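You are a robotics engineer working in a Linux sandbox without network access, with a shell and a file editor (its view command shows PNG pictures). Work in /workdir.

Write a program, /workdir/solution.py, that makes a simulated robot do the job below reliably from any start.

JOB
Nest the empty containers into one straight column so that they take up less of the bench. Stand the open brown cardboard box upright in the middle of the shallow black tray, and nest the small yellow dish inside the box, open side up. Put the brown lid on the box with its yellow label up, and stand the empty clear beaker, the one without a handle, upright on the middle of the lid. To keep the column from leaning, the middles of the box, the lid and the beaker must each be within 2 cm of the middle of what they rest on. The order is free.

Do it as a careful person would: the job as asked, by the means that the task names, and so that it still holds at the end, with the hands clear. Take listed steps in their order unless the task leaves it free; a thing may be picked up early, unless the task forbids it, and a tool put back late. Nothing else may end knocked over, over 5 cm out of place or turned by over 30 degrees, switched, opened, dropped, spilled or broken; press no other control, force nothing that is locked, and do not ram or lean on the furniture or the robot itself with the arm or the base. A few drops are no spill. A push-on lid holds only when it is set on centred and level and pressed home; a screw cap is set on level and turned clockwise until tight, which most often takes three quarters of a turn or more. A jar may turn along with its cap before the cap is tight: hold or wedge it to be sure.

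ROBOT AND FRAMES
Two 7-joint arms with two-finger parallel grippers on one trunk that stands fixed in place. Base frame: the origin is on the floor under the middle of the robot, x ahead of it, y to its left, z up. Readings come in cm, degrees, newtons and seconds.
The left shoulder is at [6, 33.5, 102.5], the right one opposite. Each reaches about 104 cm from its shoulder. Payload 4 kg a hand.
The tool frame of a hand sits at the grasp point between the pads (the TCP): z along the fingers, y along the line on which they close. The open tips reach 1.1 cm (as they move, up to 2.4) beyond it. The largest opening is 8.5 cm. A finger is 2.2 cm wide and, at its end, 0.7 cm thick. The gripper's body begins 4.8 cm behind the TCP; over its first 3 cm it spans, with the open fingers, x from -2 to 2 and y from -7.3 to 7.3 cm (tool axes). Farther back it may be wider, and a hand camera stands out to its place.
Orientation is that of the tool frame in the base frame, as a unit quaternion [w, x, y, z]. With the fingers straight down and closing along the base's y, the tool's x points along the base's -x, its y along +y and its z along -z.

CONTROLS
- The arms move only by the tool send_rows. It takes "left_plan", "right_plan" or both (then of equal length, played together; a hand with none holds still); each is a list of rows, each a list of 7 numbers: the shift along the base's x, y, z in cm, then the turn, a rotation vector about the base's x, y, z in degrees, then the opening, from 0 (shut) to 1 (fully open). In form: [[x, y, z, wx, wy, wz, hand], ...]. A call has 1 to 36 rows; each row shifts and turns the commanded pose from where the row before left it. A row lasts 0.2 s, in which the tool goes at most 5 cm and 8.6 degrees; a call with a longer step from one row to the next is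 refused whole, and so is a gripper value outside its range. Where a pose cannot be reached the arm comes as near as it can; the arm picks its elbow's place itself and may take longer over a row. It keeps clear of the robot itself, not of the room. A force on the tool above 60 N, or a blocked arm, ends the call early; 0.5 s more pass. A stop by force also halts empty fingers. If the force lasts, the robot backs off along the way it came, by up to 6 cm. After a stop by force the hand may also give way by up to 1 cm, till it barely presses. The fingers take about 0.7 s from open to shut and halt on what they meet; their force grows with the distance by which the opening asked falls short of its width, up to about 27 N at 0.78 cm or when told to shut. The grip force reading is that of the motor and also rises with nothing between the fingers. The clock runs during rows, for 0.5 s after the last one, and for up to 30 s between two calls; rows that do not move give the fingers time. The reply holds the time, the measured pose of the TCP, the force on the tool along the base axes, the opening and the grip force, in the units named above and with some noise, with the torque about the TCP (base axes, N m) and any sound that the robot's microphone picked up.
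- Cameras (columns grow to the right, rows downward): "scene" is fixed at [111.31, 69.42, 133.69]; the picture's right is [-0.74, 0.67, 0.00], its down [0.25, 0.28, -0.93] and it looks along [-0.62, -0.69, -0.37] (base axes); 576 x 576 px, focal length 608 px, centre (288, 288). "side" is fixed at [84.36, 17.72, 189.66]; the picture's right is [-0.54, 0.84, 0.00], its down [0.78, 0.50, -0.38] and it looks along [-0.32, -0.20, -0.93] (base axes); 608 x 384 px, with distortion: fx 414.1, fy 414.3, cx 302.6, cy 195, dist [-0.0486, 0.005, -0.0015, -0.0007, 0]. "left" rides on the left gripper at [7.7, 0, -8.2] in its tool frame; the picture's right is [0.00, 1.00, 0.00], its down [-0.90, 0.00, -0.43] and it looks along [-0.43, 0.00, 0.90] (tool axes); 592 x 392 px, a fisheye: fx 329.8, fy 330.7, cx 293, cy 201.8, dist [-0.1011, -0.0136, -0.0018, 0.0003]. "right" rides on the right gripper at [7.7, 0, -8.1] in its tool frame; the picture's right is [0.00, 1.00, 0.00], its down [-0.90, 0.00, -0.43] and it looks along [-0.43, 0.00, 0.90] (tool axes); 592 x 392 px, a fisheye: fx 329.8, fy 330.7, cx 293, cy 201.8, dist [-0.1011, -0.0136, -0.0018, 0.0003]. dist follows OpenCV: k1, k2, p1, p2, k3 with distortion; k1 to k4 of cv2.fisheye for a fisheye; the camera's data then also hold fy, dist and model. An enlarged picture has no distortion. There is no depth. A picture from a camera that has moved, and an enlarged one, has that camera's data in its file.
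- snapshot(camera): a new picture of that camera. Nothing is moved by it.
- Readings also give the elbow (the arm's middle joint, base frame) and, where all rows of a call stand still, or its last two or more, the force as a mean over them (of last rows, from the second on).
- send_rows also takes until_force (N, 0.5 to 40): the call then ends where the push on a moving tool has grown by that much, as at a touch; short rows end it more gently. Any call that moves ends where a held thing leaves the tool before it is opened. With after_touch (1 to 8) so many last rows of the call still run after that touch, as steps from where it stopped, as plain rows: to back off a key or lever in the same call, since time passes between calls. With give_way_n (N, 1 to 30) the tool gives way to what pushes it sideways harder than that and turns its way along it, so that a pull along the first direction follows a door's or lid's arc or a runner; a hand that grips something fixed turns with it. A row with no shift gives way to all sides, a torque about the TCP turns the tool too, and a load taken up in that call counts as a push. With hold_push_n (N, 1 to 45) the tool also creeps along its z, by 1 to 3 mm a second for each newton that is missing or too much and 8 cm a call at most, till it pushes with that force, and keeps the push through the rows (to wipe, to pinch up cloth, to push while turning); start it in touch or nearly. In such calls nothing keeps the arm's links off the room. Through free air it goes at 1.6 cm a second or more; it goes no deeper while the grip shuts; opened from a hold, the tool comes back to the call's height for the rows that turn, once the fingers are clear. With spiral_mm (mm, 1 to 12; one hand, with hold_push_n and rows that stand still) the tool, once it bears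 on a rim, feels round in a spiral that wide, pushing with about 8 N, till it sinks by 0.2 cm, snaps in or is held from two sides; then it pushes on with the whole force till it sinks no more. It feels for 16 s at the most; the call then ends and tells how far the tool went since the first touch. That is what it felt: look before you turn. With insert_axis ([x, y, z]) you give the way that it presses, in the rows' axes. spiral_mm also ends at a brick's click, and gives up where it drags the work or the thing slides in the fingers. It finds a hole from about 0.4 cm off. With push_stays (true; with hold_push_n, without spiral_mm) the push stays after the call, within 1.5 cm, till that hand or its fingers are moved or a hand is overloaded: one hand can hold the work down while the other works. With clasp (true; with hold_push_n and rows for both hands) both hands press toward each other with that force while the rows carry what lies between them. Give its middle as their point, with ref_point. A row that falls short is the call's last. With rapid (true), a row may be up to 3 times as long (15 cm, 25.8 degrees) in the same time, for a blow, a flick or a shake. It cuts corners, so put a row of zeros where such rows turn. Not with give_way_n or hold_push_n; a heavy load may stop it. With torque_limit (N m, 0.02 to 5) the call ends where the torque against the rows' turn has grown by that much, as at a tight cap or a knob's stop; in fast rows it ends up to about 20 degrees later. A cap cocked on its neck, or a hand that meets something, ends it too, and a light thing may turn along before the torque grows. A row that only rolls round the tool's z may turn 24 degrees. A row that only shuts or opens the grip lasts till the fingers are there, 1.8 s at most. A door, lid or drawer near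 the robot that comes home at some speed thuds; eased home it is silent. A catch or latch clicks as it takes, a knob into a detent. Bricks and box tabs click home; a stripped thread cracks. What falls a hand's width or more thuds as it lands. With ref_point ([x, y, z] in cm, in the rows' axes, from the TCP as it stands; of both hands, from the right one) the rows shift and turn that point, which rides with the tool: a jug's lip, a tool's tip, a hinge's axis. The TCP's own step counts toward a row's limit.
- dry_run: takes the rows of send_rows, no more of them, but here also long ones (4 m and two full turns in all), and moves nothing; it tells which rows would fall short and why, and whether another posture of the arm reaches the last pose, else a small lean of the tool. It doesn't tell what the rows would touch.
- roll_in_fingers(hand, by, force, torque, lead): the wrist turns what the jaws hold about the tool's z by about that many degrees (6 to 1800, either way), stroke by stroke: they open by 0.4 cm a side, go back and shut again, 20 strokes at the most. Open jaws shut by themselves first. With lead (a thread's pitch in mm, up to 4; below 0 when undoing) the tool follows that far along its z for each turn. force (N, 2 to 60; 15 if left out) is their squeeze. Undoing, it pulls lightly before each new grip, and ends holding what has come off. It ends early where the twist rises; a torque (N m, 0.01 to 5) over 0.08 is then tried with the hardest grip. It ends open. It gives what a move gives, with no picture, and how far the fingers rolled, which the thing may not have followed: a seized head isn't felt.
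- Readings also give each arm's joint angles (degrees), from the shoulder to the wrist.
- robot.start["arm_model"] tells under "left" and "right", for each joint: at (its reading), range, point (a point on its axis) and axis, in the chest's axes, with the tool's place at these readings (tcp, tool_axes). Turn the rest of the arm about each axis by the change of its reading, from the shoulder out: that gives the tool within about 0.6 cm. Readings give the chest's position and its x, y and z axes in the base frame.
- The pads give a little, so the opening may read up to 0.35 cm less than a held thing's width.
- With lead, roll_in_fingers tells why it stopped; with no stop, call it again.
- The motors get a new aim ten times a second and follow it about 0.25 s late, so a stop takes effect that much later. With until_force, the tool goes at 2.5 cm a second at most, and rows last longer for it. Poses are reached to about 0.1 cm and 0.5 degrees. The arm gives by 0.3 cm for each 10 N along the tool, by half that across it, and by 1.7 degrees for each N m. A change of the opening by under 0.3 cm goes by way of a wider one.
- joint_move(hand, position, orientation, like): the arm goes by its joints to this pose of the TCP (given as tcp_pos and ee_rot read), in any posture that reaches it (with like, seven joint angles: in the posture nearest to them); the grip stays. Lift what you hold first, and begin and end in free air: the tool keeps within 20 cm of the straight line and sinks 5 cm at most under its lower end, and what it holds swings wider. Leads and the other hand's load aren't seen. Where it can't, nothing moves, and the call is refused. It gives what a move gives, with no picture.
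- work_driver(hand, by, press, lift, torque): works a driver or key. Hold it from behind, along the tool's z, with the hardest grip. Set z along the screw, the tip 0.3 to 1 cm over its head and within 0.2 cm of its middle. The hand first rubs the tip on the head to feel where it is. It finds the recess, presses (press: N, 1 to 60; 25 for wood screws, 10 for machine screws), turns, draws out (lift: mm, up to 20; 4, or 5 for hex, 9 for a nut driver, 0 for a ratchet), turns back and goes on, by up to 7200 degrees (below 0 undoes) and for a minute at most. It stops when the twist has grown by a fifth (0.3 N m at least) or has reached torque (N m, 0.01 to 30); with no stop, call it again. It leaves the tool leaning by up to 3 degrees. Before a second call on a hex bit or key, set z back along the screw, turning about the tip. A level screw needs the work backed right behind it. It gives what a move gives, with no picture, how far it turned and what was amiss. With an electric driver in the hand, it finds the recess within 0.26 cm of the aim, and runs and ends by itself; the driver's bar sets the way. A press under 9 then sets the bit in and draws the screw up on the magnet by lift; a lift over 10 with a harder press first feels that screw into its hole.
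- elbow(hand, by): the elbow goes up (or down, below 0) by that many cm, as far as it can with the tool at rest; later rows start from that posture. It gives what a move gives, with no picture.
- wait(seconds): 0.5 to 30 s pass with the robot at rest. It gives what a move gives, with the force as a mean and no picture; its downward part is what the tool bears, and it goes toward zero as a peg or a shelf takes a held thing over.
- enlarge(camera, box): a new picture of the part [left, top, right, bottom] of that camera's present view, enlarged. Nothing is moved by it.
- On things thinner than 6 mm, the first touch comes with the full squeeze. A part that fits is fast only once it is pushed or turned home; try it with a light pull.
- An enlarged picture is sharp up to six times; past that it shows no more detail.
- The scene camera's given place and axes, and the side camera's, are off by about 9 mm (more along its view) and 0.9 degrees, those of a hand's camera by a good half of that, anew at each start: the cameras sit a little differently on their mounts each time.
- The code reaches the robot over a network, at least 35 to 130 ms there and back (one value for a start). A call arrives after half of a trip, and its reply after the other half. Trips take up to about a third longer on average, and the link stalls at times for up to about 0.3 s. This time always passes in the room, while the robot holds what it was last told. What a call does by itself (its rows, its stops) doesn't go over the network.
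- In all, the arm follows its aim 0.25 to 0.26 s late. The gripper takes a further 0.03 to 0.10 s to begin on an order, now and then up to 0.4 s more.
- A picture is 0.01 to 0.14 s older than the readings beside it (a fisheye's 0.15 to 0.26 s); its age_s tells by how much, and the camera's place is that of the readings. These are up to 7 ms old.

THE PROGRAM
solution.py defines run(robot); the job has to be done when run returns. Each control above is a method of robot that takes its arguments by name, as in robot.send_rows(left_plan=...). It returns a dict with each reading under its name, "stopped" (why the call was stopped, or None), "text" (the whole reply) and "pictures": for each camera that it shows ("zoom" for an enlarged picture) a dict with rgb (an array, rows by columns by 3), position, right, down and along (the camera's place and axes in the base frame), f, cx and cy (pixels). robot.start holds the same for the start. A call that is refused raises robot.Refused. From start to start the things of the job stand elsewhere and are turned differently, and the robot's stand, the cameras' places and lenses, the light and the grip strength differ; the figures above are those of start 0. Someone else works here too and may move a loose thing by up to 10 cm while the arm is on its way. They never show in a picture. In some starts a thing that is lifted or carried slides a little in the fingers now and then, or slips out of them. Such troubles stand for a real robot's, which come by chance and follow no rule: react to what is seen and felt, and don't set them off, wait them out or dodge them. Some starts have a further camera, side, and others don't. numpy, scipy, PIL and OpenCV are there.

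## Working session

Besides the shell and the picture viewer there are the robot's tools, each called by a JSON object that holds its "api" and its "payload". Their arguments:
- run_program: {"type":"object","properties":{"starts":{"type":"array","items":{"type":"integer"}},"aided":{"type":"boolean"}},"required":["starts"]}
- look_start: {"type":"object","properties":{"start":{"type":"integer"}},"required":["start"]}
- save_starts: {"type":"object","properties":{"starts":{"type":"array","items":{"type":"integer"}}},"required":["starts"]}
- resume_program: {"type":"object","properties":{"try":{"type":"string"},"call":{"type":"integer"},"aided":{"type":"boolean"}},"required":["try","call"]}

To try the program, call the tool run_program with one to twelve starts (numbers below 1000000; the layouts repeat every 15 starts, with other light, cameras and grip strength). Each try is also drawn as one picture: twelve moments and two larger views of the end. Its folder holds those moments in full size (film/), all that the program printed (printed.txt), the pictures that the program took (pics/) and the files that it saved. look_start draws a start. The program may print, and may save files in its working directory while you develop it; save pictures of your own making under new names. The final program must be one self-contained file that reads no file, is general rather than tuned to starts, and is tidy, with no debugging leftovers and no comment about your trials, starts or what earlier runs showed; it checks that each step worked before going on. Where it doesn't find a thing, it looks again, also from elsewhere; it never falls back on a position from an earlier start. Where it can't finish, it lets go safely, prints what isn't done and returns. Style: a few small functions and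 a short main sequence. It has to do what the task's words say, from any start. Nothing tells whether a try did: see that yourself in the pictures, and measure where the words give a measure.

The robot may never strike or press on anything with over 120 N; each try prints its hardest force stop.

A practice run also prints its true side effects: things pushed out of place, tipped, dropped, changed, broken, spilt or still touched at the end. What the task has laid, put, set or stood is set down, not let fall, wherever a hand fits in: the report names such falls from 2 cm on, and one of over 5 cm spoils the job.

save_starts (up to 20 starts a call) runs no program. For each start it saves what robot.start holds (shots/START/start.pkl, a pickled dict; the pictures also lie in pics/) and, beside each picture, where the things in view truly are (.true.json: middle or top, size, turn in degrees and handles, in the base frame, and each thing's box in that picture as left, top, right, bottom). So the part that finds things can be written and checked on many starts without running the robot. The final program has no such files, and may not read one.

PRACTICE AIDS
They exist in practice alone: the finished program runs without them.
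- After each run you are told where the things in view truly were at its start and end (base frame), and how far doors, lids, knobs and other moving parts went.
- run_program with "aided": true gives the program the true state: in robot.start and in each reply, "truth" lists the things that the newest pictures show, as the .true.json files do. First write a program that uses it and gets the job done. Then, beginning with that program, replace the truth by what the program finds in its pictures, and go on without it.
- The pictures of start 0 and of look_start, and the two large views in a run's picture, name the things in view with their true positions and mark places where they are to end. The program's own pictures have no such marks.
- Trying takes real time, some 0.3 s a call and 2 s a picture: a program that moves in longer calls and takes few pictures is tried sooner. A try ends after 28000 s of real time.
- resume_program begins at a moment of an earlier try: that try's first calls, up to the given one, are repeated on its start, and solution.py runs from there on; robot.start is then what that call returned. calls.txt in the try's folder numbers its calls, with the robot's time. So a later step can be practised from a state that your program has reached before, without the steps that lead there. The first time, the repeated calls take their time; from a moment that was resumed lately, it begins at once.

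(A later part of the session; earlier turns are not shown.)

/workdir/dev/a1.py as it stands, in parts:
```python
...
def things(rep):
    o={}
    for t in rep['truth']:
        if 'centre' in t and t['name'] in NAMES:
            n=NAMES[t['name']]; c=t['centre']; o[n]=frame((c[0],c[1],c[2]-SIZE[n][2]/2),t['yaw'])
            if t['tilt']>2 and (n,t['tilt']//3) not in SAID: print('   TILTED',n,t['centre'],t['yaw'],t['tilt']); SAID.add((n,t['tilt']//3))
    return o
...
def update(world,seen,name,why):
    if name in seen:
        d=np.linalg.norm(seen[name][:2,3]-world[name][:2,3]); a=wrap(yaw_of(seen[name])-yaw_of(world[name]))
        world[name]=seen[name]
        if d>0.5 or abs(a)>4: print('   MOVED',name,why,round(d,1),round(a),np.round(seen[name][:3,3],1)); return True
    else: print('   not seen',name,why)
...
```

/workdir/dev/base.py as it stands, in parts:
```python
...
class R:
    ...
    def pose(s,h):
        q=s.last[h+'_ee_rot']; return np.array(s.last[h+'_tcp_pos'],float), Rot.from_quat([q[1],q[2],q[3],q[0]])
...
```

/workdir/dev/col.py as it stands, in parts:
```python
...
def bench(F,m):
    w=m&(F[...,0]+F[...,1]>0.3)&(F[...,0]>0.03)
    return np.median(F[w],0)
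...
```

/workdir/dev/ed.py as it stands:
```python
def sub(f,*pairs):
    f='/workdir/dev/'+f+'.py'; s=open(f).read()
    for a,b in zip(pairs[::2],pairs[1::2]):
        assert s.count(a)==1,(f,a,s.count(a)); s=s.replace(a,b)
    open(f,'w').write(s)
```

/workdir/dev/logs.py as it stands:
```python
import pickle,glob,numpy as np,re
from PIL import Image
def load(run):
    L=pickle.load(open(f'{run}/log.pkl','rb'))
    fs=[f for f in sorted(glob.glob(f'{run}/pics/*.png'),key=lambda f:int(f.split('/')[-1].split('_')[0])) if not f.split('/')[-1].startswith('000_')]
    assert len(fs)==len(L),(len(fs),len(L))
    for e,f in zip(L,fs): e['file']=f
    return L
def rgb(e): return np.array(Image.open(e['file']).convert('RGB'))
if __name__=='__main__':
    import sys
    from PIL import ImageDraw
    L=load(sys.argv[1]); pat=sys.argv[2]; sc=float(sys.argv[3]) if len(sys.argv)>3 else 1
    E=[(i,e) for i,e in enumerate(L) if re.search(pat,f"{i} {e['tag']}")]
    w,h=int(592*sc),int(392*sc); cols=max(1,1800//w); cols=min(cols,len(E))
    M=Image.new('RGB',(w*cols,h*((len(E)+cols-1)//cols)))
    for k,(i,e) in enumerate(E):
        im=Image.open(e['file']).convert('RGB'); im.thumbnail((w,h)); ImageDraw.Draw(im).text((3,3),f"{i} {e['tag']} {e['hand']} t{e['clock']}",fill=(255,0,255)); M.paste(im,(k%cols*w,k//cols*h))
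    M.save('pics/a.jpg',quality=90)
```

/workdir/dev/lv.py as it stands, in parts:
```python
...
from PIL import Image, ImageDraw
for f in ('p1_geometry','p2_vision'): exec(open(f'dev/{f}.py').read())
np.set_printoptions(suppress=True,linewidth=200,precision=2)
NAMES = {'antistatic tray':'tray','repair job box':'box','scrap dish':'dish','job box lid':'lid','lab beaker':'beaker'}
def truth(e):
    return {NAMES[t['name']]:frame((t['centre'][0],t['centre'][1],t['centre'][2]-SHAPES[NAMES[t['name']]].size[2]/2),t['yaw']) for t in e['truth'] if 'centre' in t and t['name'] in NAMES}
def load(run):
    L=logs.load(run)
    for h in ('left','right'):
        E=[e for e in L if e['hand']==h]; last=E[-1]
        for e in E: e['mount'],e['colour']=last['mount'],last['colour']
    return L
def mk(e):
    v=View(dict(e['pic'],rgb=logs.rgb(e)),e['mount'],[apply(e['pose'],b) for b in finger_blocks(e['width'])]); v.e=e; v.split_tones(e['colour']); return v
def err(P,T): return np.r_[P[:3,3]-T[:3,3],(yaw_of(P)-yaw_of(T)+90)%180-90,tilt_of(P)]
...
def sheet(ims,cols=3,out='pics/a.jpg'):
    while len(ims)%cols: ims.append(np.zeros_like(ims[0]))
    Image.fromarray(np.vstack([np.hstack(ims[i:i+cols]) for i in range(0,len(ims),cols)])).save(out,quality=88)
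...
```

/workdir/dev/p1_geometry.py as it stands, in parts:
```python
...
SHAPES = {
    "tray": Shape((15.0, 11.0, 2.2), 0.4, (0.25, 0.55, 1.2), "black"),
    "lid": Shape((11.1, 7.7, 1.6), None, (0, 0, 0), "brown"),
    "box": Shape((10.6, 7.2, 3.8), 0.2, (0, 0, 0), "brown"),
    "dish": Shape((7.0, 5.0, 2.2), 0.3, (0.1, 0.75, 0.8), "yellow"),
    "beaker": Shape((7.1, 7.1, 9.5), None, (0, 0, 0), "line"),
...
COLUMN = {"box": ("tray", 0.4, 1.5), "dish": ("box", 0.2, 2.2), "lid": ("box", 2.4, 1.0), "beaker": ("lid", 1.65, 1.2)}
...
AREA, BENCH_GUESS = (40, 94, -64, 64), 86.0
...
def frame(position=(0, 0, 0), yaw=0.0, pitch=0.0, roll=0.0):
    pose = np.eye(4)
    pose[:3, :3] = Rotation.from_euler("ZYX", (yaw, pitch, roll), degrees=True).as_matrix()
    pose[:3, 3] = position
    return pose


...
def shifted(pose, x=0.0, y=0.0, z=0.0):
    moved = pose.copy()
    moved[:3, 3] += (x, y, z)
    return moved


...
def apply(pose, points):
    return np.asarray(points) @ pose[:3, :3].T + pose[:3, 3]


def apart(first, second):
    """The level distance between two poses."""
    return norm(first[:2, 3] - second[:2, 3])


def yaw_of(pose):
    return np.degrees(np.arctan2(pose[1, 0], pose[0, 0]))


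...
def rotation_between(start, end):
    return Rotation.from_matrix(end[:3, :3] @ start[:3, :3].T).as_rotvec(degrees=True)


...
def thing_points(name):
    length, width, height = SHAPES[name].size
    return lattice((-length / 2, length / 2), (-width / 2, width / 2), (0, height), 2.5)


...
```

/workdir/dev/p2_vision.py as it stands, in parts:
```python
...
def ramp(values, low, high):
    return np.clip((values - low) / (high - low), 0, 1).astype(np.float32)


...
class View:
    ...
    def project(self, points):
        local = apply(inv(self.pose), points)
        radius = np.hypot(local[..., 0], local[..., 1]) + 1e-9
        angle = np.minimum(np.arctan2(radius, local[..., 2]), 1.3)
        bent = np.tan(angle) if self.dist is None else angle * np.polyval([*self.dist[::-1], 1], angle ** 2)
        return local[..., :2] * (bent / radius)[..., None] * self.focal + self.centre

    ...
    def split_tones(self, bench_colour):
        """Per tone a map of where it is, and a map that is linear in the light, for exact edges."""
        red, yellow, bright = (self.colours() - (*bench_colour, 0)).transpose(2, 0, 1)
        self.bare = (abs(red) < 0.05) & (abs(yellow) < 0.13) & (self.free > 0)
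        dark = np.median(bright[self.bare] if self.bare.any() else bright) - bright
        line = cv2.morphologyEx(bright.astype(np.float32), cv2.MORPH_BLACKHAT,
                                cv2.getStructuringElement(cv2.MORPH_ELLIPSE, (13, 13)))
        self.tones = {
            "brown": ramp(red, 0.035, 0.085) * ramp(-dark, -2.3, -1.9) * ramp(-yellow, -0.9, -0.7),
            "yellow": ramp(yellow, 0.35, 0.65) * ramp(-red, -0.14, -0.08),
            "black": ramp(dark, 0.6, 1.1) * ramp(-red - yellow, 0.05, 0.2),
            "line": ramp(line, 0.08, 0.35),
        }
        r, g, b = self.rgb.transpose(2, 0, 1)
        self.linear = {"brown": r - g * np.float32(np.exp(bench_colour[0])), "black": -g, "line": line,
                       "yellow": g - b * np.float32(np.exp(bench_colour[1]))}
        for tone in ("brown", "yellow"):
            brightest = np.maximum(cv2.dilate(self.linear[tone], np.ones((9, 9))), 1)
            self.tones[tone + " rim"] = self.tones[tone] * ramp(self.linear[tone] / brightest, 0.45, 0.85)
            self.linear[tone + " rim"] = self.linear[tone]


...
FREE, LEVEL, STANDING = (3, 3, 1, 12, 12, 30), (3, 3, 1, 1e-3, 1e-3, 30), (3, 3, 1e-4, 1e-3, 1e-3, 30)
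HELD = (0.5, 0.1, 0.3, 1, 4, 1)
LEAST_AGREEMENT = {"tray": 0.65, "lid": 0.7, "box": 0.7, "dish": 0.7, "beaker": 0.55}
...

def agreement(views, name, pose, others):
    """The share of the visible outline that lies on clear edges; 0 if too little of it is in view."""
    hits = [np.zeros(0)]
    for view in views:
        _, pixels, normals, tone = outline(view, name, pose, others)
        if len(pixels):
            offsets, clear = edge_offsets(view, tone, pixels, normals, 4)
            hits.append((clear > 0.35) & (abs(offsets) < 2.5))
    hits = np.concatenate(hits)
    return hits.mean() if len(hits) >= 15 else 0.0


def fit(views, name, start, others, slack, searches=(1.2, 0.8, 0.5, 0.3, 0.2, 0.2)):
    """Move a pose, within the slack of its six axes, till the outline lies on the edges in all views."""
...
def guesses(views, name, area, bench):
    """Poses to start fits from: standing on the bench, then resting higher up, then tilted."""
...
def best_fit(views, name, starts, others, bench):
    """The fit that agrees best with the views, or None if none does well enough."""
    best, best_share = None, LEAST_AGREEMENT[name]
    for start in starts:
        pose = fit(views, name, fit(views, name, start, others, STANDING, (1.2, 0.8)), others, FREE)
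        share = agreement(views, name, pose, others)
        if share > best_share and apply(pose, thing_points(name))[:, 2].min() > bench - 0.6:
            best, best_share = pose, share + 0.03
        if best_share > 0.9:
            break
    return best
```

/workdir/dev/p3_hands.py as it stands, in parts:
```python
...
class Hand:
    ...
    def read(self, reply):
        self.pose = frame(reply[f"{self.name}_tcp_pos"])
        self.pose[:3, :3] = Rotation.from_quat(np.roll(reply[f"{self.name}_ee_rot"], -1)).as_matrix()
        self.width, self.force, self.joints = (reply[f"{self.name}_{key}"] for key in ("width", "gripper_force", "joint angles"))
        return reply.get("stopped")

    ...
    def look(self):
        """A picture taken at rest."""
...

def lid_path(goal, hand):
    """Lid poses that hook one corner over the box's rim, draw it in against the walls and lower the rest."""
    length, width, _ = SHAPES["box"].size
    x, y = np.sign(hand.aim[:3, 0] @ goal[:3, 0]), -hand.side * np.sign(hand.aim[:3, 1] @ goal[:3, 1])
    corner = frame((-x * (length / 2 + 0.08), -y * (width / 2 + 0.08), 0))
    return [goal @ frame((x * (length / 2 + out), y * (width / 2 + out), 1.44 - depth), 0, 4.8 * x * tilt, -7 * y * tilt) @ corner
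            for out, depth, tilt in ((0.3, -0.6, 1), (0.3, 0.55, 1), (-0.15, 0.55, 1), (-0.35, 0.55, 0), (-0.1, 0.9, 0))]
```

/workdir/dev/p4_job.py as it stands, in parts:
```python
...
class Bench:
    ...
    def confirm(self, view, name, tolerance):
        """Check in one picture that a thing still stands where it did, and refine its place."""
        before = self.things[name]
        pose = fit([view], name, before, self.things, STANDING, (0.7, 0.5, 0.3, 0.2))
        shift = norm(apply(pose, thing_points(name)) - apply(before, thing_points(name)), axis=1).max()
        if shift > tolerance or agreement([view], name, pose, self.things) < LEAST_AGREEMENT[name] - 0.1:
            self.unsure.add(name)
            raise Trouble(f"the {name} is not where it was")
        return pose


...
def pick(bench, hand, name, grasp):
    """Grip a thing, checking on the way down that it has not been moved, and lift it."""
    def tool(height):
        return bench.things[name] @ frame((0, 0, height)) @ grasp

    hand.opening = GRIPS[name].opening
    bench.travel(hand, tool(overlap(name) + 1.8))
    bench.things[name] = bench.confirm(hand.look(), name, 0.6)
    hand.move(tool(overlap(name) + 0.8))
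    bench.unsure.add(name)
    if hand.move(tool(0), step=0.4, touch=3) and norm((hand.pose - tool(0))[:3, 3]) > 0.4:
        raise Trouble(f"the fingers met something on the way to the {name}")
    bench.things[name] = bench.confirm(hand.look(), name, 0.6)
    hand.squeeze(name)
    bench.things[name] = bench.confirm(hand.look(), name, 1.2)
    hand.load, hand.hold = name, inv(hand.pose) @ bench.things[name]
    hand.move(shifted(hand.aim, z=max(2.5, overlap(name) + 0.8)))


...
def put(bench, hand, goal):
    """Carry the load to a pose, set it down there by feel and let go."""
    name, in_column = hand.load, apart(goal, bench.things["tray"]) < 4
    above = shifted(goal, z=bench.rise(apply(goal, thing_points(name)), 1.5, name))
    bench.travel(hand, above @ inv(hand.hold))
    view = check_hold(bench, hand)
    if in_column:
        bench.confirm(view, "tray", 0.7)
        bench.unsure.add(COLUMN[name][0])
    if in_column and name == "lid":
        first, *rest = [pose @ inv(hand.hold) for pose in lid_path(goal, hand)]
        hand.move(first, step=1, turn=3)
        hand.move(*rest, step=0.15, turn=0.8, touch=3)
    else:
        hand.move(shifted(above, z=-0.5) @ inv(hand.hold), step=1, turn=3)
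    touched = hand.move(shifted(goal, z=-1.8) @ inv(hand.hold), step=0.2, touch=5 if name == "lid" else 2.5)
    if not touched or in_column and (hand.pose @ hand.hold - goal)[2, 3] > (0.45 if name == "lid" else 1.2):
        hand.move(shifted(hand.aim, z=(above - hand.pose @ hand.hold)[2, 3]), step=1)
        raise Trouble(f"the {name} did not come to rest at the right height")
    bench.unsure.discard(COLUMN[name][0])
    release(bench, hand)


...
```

View /workdir/pics/a.jpg

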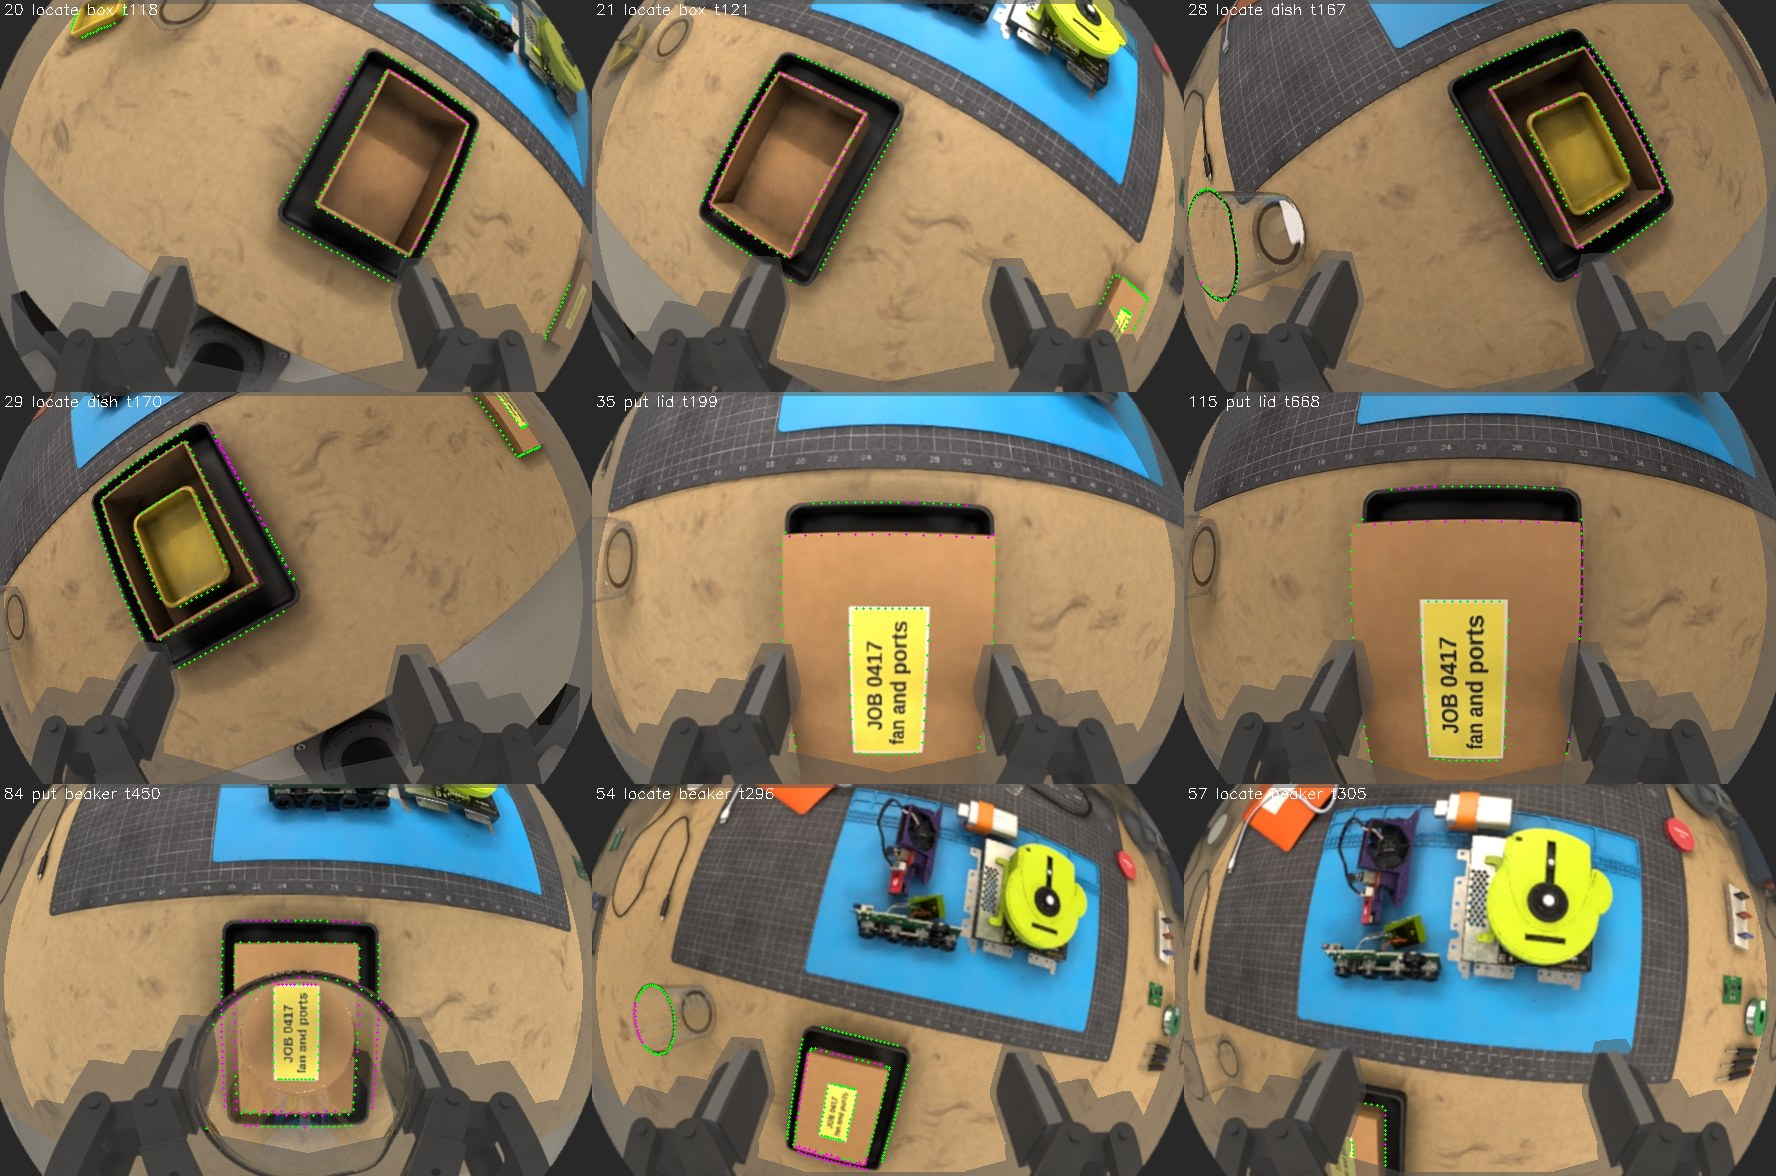

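```bash
cd /workdir; cat > /tmp/z.py <<'EOF'
exec(open('dev/lv.py').read().split("if __name__")[0])
ims=[]
for run,i in (('runs/010_start5',21),('runs/010_start9',26),('runs/010_start9',44)):
    L=load(run); v=mk(L[i]); T=truth(L[i]); c=v.project(apply(T['box'],(0,0,3))).astype(int)
    crop=lambda a: cv2.resize(np.ascontiguousarray(a[max(0,c[1]-110):max(0,c[1]-110)+220,c[0]-110:c[0]+110]),None,fx=2,fy=2,interpolation=cv2.INTER_NEAREST)
    g=lambda m: np.dstack([np.clip(m*255,0,255).astype(np.uint8)]*3)
    lin=v.linear['brown']
    ims+= [crop(logs.rgb(L[i])),crop(g(lin/np.percentile(lin,99.5))),crop(g(v.tones['brown'])),crop(g(v.tones['brown rim']))]
sheet(ims,4)
EOF
python3 /tmp/z.py
```

```text
(no output)
```

View /workdir/pics/a.jpg

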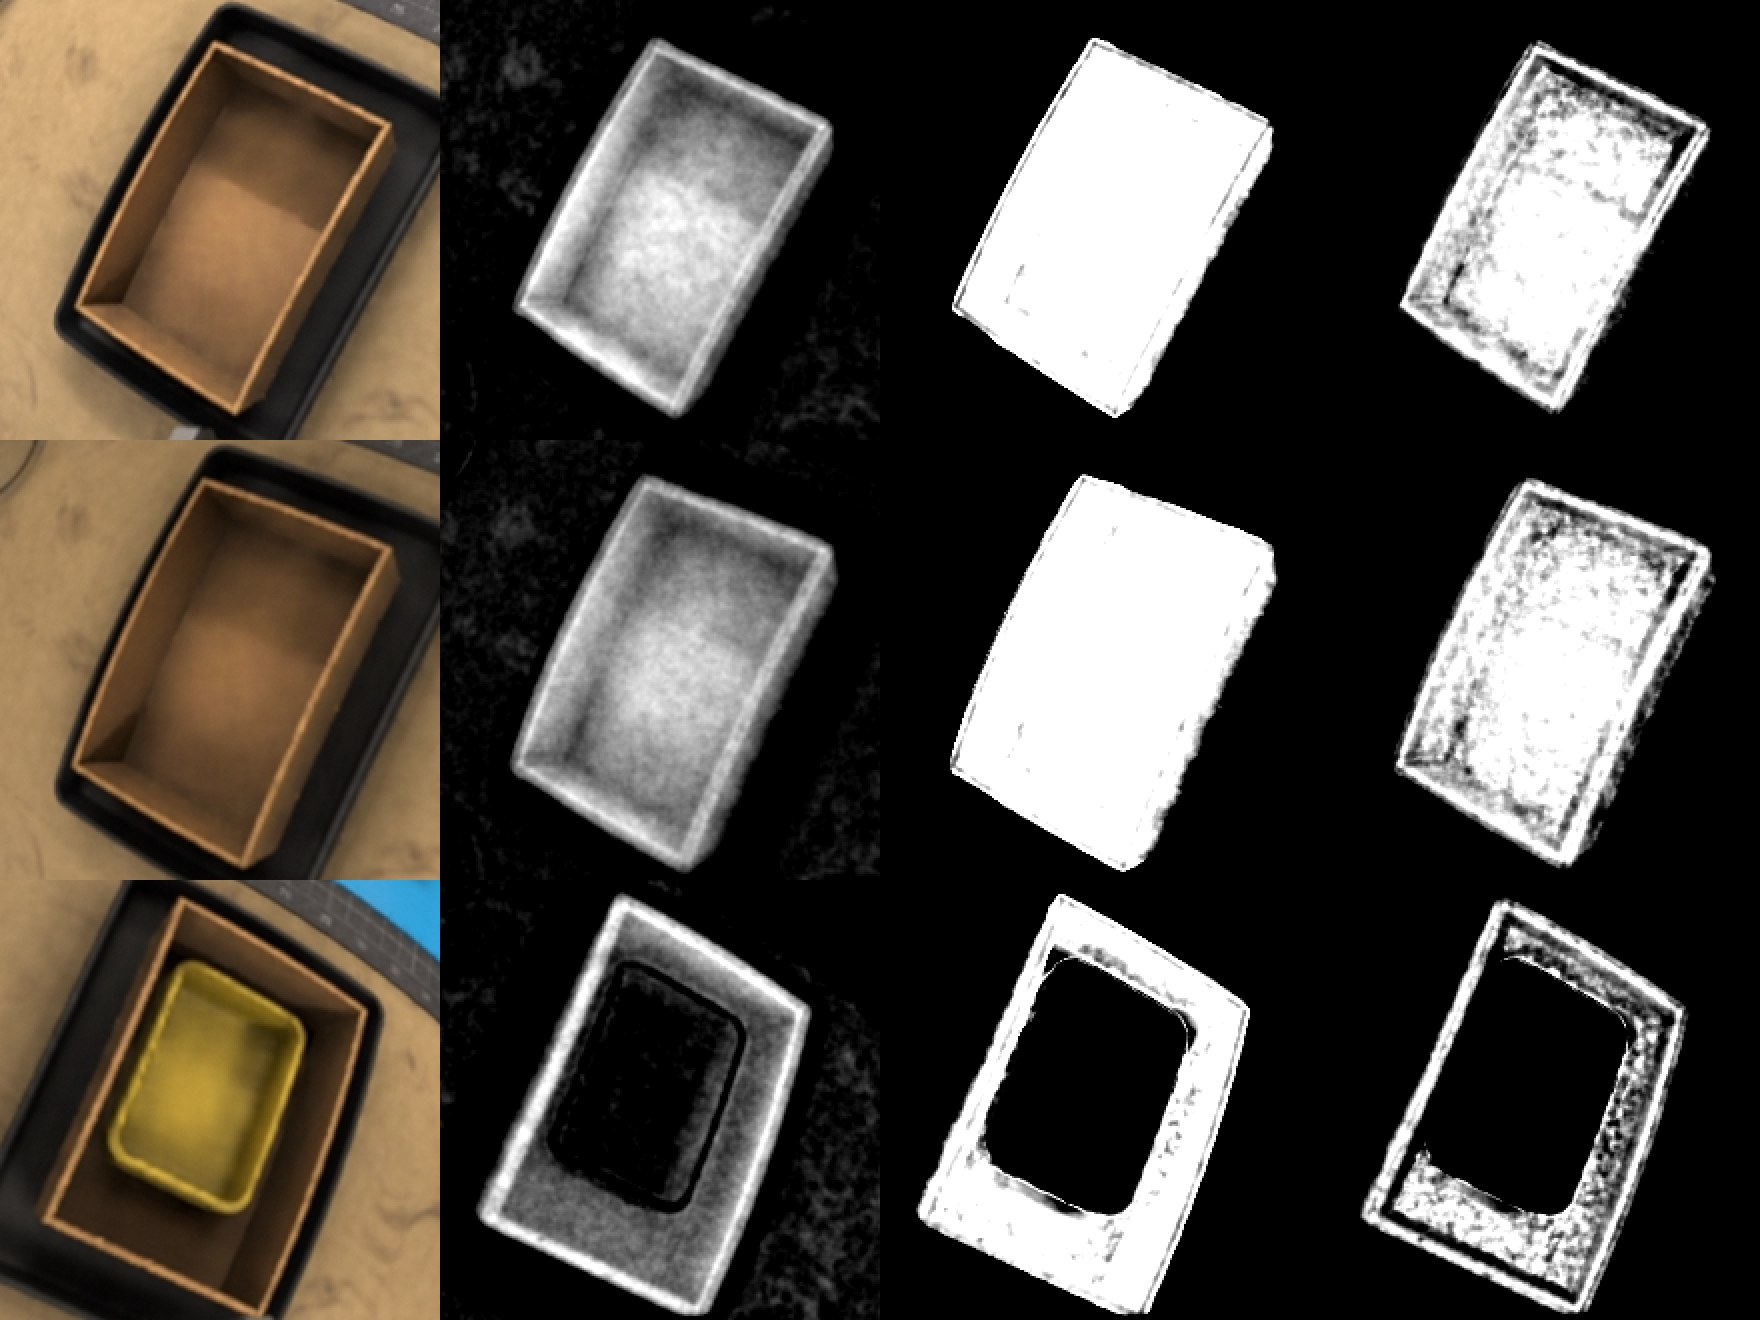

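```bash
cd /workdir; cat > /tmp/e.py <<'EOF'
exec(open('/workdir/dev/ed.py').read())
sub('p2_vision','''            brightest = np.maximum(cv2.dilate(self.linear[tone], np.ones((9, 9))), 1)
            self.tones[tone + " rim"] = self.tones[tone] * ramp(self.linear[tone] / brightest, 0.45, 0.85)
            self.linear[tone + " rim"] = self.linear[tone]
''','''            lit = self.linear[tone + " rim"] = r * cv2.dilate(self.tones[tone], np.ones((3, 3)))
            self.tones[tone + " rim"] = ramp(lit / np.maximum(cv2.dilate(lit, np.ones((9, 9))), 30), 0.55, 0.9)
''')
EOF
python3 /tmp/e.py; cat > dev/t_sunk.py <<'EOF'
exec(open('dev/lv.py').read().split("if __name__")[0])
for run,idx in (('runs/008_start0',(20,28,34)),('runs/010_start5',(20,28)),('runs/010_start9',(25,32,34,44))):
  L=load(run)
  for i in idx:
    V=[mk(L[i]),mk(L[i+1])]; T=truth(L[i]); T.update(truth(L[i+1]))
    for n in ('box','dish'):
        if n in T and apart(T[n],T['tray'])<3:
            P=best_fit(V,n,[shifted(T[n],0.4,-0.3,0.2)],T,86)
            if P is None: print(i,n,'none'); continue
            Q=fit(V,n,frame(P[:3,3],yaw_of(P)),T,LEVEL); S=fit(V,n,shifted(Q,z=T[n][2,3]-Q[2,3]),T,STANDING)
            print(run[-6:],i,n,err(P,T[n]),err(Q,T[n]),err(S,T[n]),'%.2f'%agreement(V,n,S,T))
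EOF
python3 dev/t_sunk.py; sed -n '33,50p' runs/010_start9/printed.txt | cut -c1-150 | sed 's/  */ /g'; grep "did not\|stop\|hold" runs/010_start5/printed.txt | sed -n '7,40p' | cut -c1-130 | sed 's/  */ /g' | grep -v "Trying\|row [89] \|did not"
```

```text
start0 20 box [-0.01 -0.13 -0.05  0.53  3.06] [-0.   -0.03 -0.03  0.81  0.  ] [-0.   -0.03 -0.    0.85  0.  ] 1.00
start0 28 box [-0.02  0.02 -0.07 -0.06  1.32] [-0.02  0.09 -0.03 -0.04  0.  ] [-0.02  0.12  0.    0.2   0.  ] 0.79
start0 28 dish [-0.06  0.06  0.04 -0.33  1.35] [-0.07  0.02  0.03 -0.39  0.  ] [-0.06  0.02  0.   -0.36  0.  ] 0.95
start0 34 box [-0.07  0.03 -0.03  0.08  0.57] [-0.06  0.07 -0.    0.27  0.  ] [-0.06  0.08  0.    0.31  0.  ] 0.80
start0 34 dish [-0.1  -0.01  0.05  0.15  1.08] [-0.1  -0.04  0.04  0.    0.  ] [-0.1  -0.04  0.    0.03  0.  ] 0.97
start5 20 box [ 0.08 -0.05  0.02  0.04  0.28] [ 0.07 -0.05  0.03  0.04  0.  ] [ 0.07 -0.04  0.    0.04  0.  ] 1.00
start5 28 box [ 0.03  0.03 -0.05  0.05  0.1 ] [ 0.03  0.04 -0.05  0.04  0.  ] [ 0.03  0.04 -0.    0.06  0.  ] 1.00
start5 28 dish [ 0.1   0.01 -0.02  0.12  2.05] [ 0.13 -0.04 -0.04  0.11  0.  ] [ 0.13 -0.04 -0.    0.14  0.  ] 1.00
start9 25 box [-0.05  0.    0.04  0.37  0.41] [-0.07  0.01  0.05  0.36  0.  ] [-0.07  0.01  0.    0.39  0.  ] 0.99
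start9 32 box [-0.02 -0.03  0.01  0.41  0.84] [-0.03  0.02  0.02  0.41  0.  ] [-0.03  0.02  0.    0.42  0.  ] 1.00
start9 34 box [-0.02 -0.04  0.02  0.98  1.89] [-0.08  0.03  0.05  0.42  0.  ] [-0.08  0.02  0.    0.44  0.  ] 0.95
start9 44 box [-0.06 -0.02  0.05  0.39  0.22] [-0.07 -0.01  0.05  0.42  0.  ] [-0.07 -0.01  0.    0.44  0.  ] 1.00
start9 44 dish [-0.03  0.05  0.01  0.13  1.71] [-0.07  0.04  0.03  0.61  0.  ] [-0.07  0.05  0.    0.52  0.  ] 0.96
t156 confirm #29 dish [ 0.03 -0. 0. 0.18 0. 0. ] agr 1.00 38 shift 0.04
t160 confirm #30 dish [ 0.02 -0. 0. 0.21 0. 0. ] agr 1.00 37 shift 0.01
t163 confirm #31 dish [-0.02 -0.02 0. -0.17 0. 0. ] agr 1.00 24 shift 0.07
t164 lifted w 0.26 0 16.9
t164 PUT dish [ 64.4 -3.96 90.39 -89.52 19.62 -0.3 ]
t164 travel dish direct cost [57.8 0. ]
t170 stop: stopped in row 26 (left hand): the held thing left the tool
t170 dish: the dish slipped out of the fingers
Trying again: the dish slipped out of the fingers
t170 release dish off goal [-0.05 0.88 5.1 ] w 0.0
t180 find #33 tray [-0.02 0.04 0. -0.03 0. 0. ] agr 0.98 
t180 find #33 box [-0.03 0.25 0.76 -0.07 14.94 0. ] agr 0.83 MOVED 0.6
t180 find #33 dish [ 0.05 0.02 0. -0.7 0. 0. ] agr 1.00 MOVED 10.4
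t187 find #35 tray [-0.02 0.05 0. 0.03 0. 0. ] agr 0.99 
t187 find #35 box [-0.14 0.42 0.44 0.61 5.18 0. ] agr 0.84 
t187 find #35 dish [ 0.01 0.04 0. -0.45 0. 0. ] agr 1.00 
t195 find #37 tray [-0.03 0.01 0. 0.02 0. 0. ] agr 0.97 
t195 find #37 dish [ 0. -0.01 0. -0.43 0. 0. ] agr 1.00 
t209 stop: stopped in row 5 (right hand): touch
t211 hold #36 lid was [ 0.03 -0.03 0.07 -0.25 1.76 2. ] now [ 0.05 -0.02 0.03 -0.08 1.81 2. ] agr 1.00 w 7.75
t217 hold #37 lid was [ 0.11 0. 0.04 -0.32 0.17 0. ] now [ 0.1 -0.03 0.06 -0.46 0.12 0. ] agr 1.00 w 7.75
t245 hold #43 lid was [ 0.07 -0.02 0.04 0.06 0.26 0. ] now [ 0.09 -0.01 0.08 -0.03 0.28 0. ] agr 1.00 w 7.72
t253 stop: stopped in row 24 (right hand): touch
t255 stop: stopped in row 7 (right hand): touch
t258 hold #44 lid was [ 0.15 -0.07 -0.01 -0.3 2.34 8. ] now [ 0.13 -0.06 0.09 -0.38 6.25 8. ] agr 1.00 w 7.72
t263 hold #45 lid was [ 0.06 -0.01 0.1 -0.04 0.18 1. ] now [ 0.07 -0.03 0.08 0.07 1.32 1. ] agr 1.00 w 7.72
t292 hold #51 lid was [ 0.1 -0.07 0.04 -0.16 0.03 0. ] now [ 0.06 -0.05 0.09 -0.18 0.11 0. ] agr 1.00 w 7.7
t300 stop: stopped in row 26 (right hand): touch
t305 hold #52 lid was [ 0.07 -0.03 -0.04 0.07 1.78 8. ] now [ 0.1 -0.06 0.05 -0.13 6.68 8. ] agr 1.00 w 7.7
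t310 hold #53 lid was [ 0.11 0.02 0.06 -0.24 0.16 1. ] now [ 0.07 0.03 -0. 0.02 1.31 1. ] agr 1.00 w 7.7
t338 hold #59 lid was [ 0.04 0.02 -0. -0.16 0. 0. ] now [ 0.07 0.04 0.07 -0.17 0.11 0. ] agr 1.00 w 7.74
t346 stop: stopped in row 25 (right hand): touch
t351 hold #60 lid was [ 0.1 -0. -0.04 0.05 2. 8. ] now [ 0.08 -0.06 0.09 0.02 6.49 8. ] agr 1.00 w 7.74
t357 hold #61 lid was [ 0.04 -0.07 0.16 -0.24 0.39 1. ] now [ 0.02 -0.05 0.09 -0.07 1.41 1. ] agr 1.00 w 7.74
t385 hold #67 lid was [ 0.1 -0.03 -0.02 -0.08 0. 0. ] now [ 0.13 -0.03 0.05 -0.15 0.16 0. ] agr 1.00 w 7.7
t393 stop: stopped in row 27 (right hand): touch
t395 stop: stopped in row 7 (right hand): touch
```

```bash
cd /workdir; cat > /tmp/z.py <<'EOF'
exec(open('dev/lv.py').read().split("if __name__")[0])
L=load('runs/010_start5')
for i in (35,36,43,44,51,52,59,60,67,68):
    e=L[i]; v=mk(e); P=fit([v],'lid',e['pose']@e['hold'],{},(1,1,1,10,10,10))
    T={NAMES[t['name']]:(t['centre'],t['yaw'],t['tilt']) for t in e['truth'] if 'centre' in t and t['name'] in ('repair job box','job box lid')}
    print(i,'normal',P[:3,2],'est box',e['things']['box'][:3,3],round(yaw_of(e['things']['box']),1),T, 'aimerr',(e['pose']-e['aim'])[:3,3])
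import collections
for run in ('runs/010_start5','runs/010_start9'):
    R=collections.defaultdict(list); L=load(run); last=None;k=0
    for e in L:
        k=k+1 if e['tag']==last else 0; last=e['tag']
        R[e['tag'].split()[0],k if e['tag'].startswith('p') else 0].append([norm((e['pose']-e['aim'])[:3,3]),norm(rotation_between(e['pose'],e['aim']))])
    for k,v in R.items(): print(k,len(v),np.mean(v,0),np.max(v,0))
EOF
python3 /tmp/z.py
```

```text
35 normal [-0.   -0.01  1.  ] est box [66.85  0.05 86.45] -0.2 {'box': ([66.9, -0.1, 88.3], 0.0, 0), 'lid': ([66.8, 0.1, 92.5], 0.0, 0)} aimerr [ 0.07  0.02 -0.06]
36 normal [ 0.02 -0.04  1.  ] est box [66.85  0.05 86.45] -0.2 {'box': ([66.4, 0.2, 88.3], 0.0, 0), 'lid': ([66.6, 0.2, 92.5], 0.0, 2)} aimerr [-0.01  0.02  0.03]
43 normal [-0.   -0.01  1.  ] est box [66.85  0.05 86.45] -0.2 {'box': ([66.4, 0.2, 88.3], 0.0, 0), 'lid': ([66.8, -0.1, 92.5], 0.0, 0)} aimerr [ 0.02 -0.17 -0.01]
44 normal [ 0.11 -0.    0.99] est box [66.85  0.05 86.45] -0.2 {'box': ([66.3, 0.3, 88.3], 0.0, 0), 'lid': ([66.5, 0.3, 92.5], 0.0, 8)} aimerr [ 0.    0.01 -0.06]
51 normal [ 0. -0.  1.] est box [66.85  0.05 86.45] -0.2 {'box': ([66.3, 0.3, 88.3], 0.0, 0), 'lid': ([66.8, 0.1, 92.6], 0.0, 0)} aimerr [ 0.06 -0.03  0.09]
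52 normal [0.12 0.01 0.99] est box [66.85  0.05 86.45] -0.2 {'box': ([66.2, 0.3, 88.3], 0.0, 0), 'lid': ([66.5, 0.3, 92.6], 0.0, 8)} aimerr [-0.08 -0.07  0.02]
59 normal [0. 0. 1.] est box [66.85  0.05 86.45] -0.2 {'box': ([66.2, 0.3, 88.3], 0.0, 0), 'lid': ([66.9, 0.0, 92.5], 0.0, 0)} aimerr [ 0.09 -0.03 -0.05]
60 normal [ 0.12 -0.    0.99] est box [66.85  0.05 86.45] -0.2 {'box': ([66.2, 0.2, 88.3], 0.0, 0), 'lid': ([66.5, 0.2, 92.6], 0.0, 8)} aimerr [-0.09  0.    0.01]
67 normal [0. 0. 1.] est box [66.85  0.05 86.45] -0.2 {'box': ([66.2, 0.2, 88.3], 0.0, 0), 'lid': ([66.7, 0.1, 92.6], 0.0, 0)} aimerr [-0.05  0.02  0.03]
68 normal [ 0.12 -0.    0.99] est box [66.85  0.05 86.45] -0.2 {'box': ([66.2, 0.2, 88.3], -1.0, 0), 'lid': ([66.6, 0.2, 92.5], -1.0, 8)} aimerr [ 0.03 -0.08 -0.05]
('survey', 0) 14 [0.12 0.3 ] [0.2  0.51]
('locate', 0) 30 [0.15 0.34] [0.33 0.7 ]
('pick', 0) 13 [0.17 0.32] [0.27 0.57]
('pick', 1) 13 [0.13 0.19] [0.28 0.41]
('pick', 2) 13 [0.01 0.04] [0.05 0.43]
('put', 0) 13 [0.11 0.18] [0.17 0.36]
('put', 1) 11 [0.1  0.24] [0.15 0.57]
('put', 2) 11 [0.12 0.34] [0.18 0.53]
('survey', 0) 14 [0.11 0.34] [0.18 0.6 ]
('locate', 0) 60 [0.13 0.3 ] [0.39 0.55]
('pick', 0) 10 [0.14 0.3 ] [0.23 0.52]
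('pick', 1) 9 [0.1  0.34] [0.15 0.56]
('pick', 2) 9 [0.02 0.21] [0.06 0.6 ]
('put', 0) 7 [0.12 0.28] [0.16 0.47]
('put', 1) 3 [0.01 0.04] [0.01 0.11]
('put', 2) 3 [0.12 0.4 ] [0.22 0.44]
```

```bash
cd /workdir; cat > /tmp/e.py <<'EOF'
exec(open('/workdir/dev/ed.py').read())
s=open('/workdir/dev/p3_hands.py').read()
s=s[:s.index('def lid_path')]+'''def lid_path(goal, hand):
    """Lid poses that hook one corner over the box, draw each skirt up against its wall and then lower the rest."""
    length, width, _ = SHAPES["box"].size
    x, y = -np.sign(hand.aim[:3, 0] @ goal[:3, 0]), hand.side * np.sign(goal[1, 1])
    corner = frame((-x * (length / 2 + 0.08), -y * (width / 2 + 0.08), 0))
    ways = [(0.4, 0.4, 2.1, 5.5, 12), (0.4, 0.4, 0.85, 5.5, 12), (0.4, -0.25, 0.85, 5.5, 12), (-0.3, -0.25, 0.85, 5.5, 12),
            (-0.35, -0.28, 0.85, 0, 12), (-0.3, -0.5, 0.85, 0, 12), (-0.28, -0.55, 0.85, 0, 0), (-0.15, -0.3, 0.5, 0, 0)]
    return [goal @ frame((x * (length / 2 + out_x), y * (width / 2 + out_y), height), 0, x * pitch, -y * roll) @ corner
            for out_x, out_y, height, pitch, roll in ways]
'''
open('/workdir/dev/p3_hands.py','w').write(s)
sub('p2_vision','''            "line": ramp(line, 0.08, 0.35),
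        }
''','''        }
        plain = cv2.blur(np.maximum(self.bare, self.tones["brown"]), (15, 15))
        self.tones["line"] = ramp(line, 0.08, 0.35) * ramp(plain, 0.1, 0.3)
''','''def agreement(views, name, pose, others):
    """The share of the visible outline that lies on clear edges; 0 if too little of it is in view."""
    hits = [np.zeros(0)]
''','''def agreement(views, name, pose, others):
    """The share of the visible outline that lies on clear edges; less where too little of it is in view."""
    hits = []
''','''            hits.append((clear > 0.35) & (abs(offsets) < 2.5))
    hits = np.concatenate(hits)
    return hits.mean() if len(hits) >= 15 else 0.0
''','''            hits.extend((clear > 0.35) & (abs(offsets) < 2.5))
    return sum(hits) / max(len(hits), 12 if len(views) == 1 else 66)
''','''        if share > best_share and apply(pose, thing_points(name))[:, 2].min() > bench - 0.6:
''','''        lowest = apply(pose, thing_points(name))[:, 2].min() - bench
        propped = any(apart(pose, place) < 13 for other, place in others.items() if other != name)
        if share > best_share and -0.6 < lowest < (5 if propped else 1):
''','HELD = (0.5, 0.1, 0.3, 1, 4, 1)','HELD = (0.5, 0.5, 0.5, 8, 8, 8)')
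sub('p4_job','''    bench.things[name] = bench.confirm(hand.look(), name, 1.2)
''','','''        bench.confirm(view, "tray", 0.7)
''','''        bench.confirm(view, "lid" if name == "beaker" else "tray", 0.7)
''','''    bench.unsure.discard(COLUMN[name][0])
''','''    if in_column:
        bench.unsure.discard(COLUMN[name][0])
''','< LEAST_AGREEMENT[name] - 0.1','< 0.45')
EOF
python3 /tmp/e.py; cat > /tmp/z.py <<'EOF'
exec(open('dev/lv.py').read().split("if __name__")[0])
import collections
R=collections.defaultdict(list)
for run in ('runs/010_start5','runs/010_start9'):
    L=load(run)
    for e in L:
        if e['load']:
            n=e['load']; T=truth(e).get(n); tl=[t['tilt'] for t in e['truth'] if NAMES.get(t['name'])==n and 'centre' in t]
            if T is None or tl[0]>1: continue
            v=mk(e)
            for k,sl in (('weak',(1,1,1,10,10,10)),('mid',HELD),('firm',(.5,.5,.5,2,2,2))):
                P=fit([v],n,T@frame((0.2,0.1,-0.2),1,1,1),{},sl); R[n,k].append(np.r_[err(P,T),agreement([v],n,P,{})])
    S=[mk(e) for e in L[:14]]; W={}
    for n in SHAPES:
        G=list(itertools.islice(guesses(S,n,AREA,86),12)); sc=[]
        for g in G:
            P=fit(S,n,fit(S,n,g,W,STANDING,(1.2,.8)),W,FREE); sc.append((agreement(S,n,P,W),apart(P,truth(L[0]).get(n,truth(L[6]).get(n,truth(L[13]).get(n,truth(L[9]).get(n)))))))
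        W[n]=best_fit(S,n,G,W,86); print(n,' '.join('%.2f%s'%(a,'*' if d<0.5 else '') for a,d in sc))
for k,v in R.items(): print(k,len(v),np.mean(v,0),np.abs(v).max(0)[:5])
L=load('runs/010_start9')
for i in (54,56,58,74,79,87,89): 
    V=[mk(L[i]),mk(L[i+1])]; x,y=V[0].pose[:2,3]; P=best_fit(V,'beaker',guesses(V,'beaker',(x-22,x+22,y-22,y+22),86),{},86)
    print(i,None if P is None else (P[:3,3],agreement(V,'beaker',P,{})))
EOF
python3 /tmp/z.py
```

```text
tray 0.98* 0.98* 0.34 0.98* 0.98* 0.98* 0.09 0.14 0.41 0.10 0.98* 0.41
lid 1.00* 0.51 0.24 0.24 0.51 1.00* 0.51 0.19 0.51 1.00* 0.51 0.24
box 1.00* 0.77 1.00* 1.00* 1.00* 0.77 1.00* 1.00* 1.00* 0.10 0.06 0.88
dish 0.97* 0.44 0.45 0.40 0.97* 0.47 0.49 0.42 0.47 0.97* 0.41 0.12
beaker 0.61* 0.44 0.33 0.48 0.36 0.26 0.42 0.46 0.40 0.37 0.42 0.37
tray 1.00* 1.00* 0.38 1.00* 1.00* 1.00* 0.12 0.41 0.36 0.12 0.23 0.47
lid 0.87* 0.43 0.27 0.35 0.42 0.87* 0.24 0.34 0.43 0.87* 0.44 0.22
box 0.97* 0.64 0.70 0.97* 0.97* 0.65 0.96* 0.96* 0.07 0.96* 0.06 0.21
dish 0.42 1.00* 0.37 0.36 0.50 0.63 1.00* 0.43 0.36 0.57 0.56 0.31
beaker 0.53* 0.47 0.48 0.27 0.48 0.33 0.59 0.39 0.34 0.60 0.33 0.36
('box', 'weak') 2 [ 0.06  0.06 -0.1   0.13  1.55  0.98] [0.08 0.08 0.1  0.3  1.99]
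('box', 'mid') 2 [ 0.07  0.05 -0.11  0.13  1.38  0.98] [0.09 0.07 0.11 0.29 1.66]
('box', 'firm') 2 [ 0.05  0.04 -0.1   0.15  1.21  0.98] [0.08 0.05 0.1  0.33 1.39]
('lid', 'weak') 23 [ 0.06 -0.02  0.05 -0.12  0.82  1.  ] [0.13 0.07 0.14 0.56 1.63]
('lid', 'mid') 23 [ 0.06 -0.02  0.05 -0.12  0.81  1.  ] [0.13 0.07 0.14 0.56 1.62]
('lid', 'firm') 23 [ 0.06 -0.01  0.05 -0.12  0.78  1.  ] [0.13 0.05 0.14 0.56 1.56]
('dish', 'weak') 1 [ 0.   -0.01  0.06 -0.11  1.11  1.  ] [0.   0.01 0.06 0.11 1.11]
('dish', 'mid') 1 [ 0.04 -0.01  0.   -0.01  0.56  1.  ] [0.04 0.01 0.   0.01 0.56]
('dish', 'firm') 1 [ 0.02 -0.    0.04  0.12  1.19  1.  ] [0.02 0.   0.04 0.12 1.19]
('beaker', 'weak') 9 [ 0.2   0.17 -0.13  0.98  1.56  0.97] [0.28 0.6  0.31 1.   2.71]
('beaker', 'mid') 9 [ 0.25  0.12 -0.16  0.98  1.35  0.98] [0.28 0.35 0.3  0.99 1.49]
('beaker', 'firm') 9 [-0.    0.13 -0.16  1.    1.11  0.97] [0.08 0.2  0.3  1.   1.31]
54 (array([71.82, 15.34, 85.97]), np.float64(0.7424242424242424))
56 (array([ 89.67, -49.17,  89.3 ]), np.float64(0.9090909090909091))
58 (array([ 96.29, -10.66,  89.14]), np.float64(0.6515151515151515))
74 (array([71.94, 15.4 , 85.97]), np.float64(0.8666666666666667))
79 (array([72.26, 16.26, 85.96]), np.float64(0.8666666666666667))
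87 None
89 (array([67.14, 14.02, 86.  ]), np.float64(0.9583333333333334))
```

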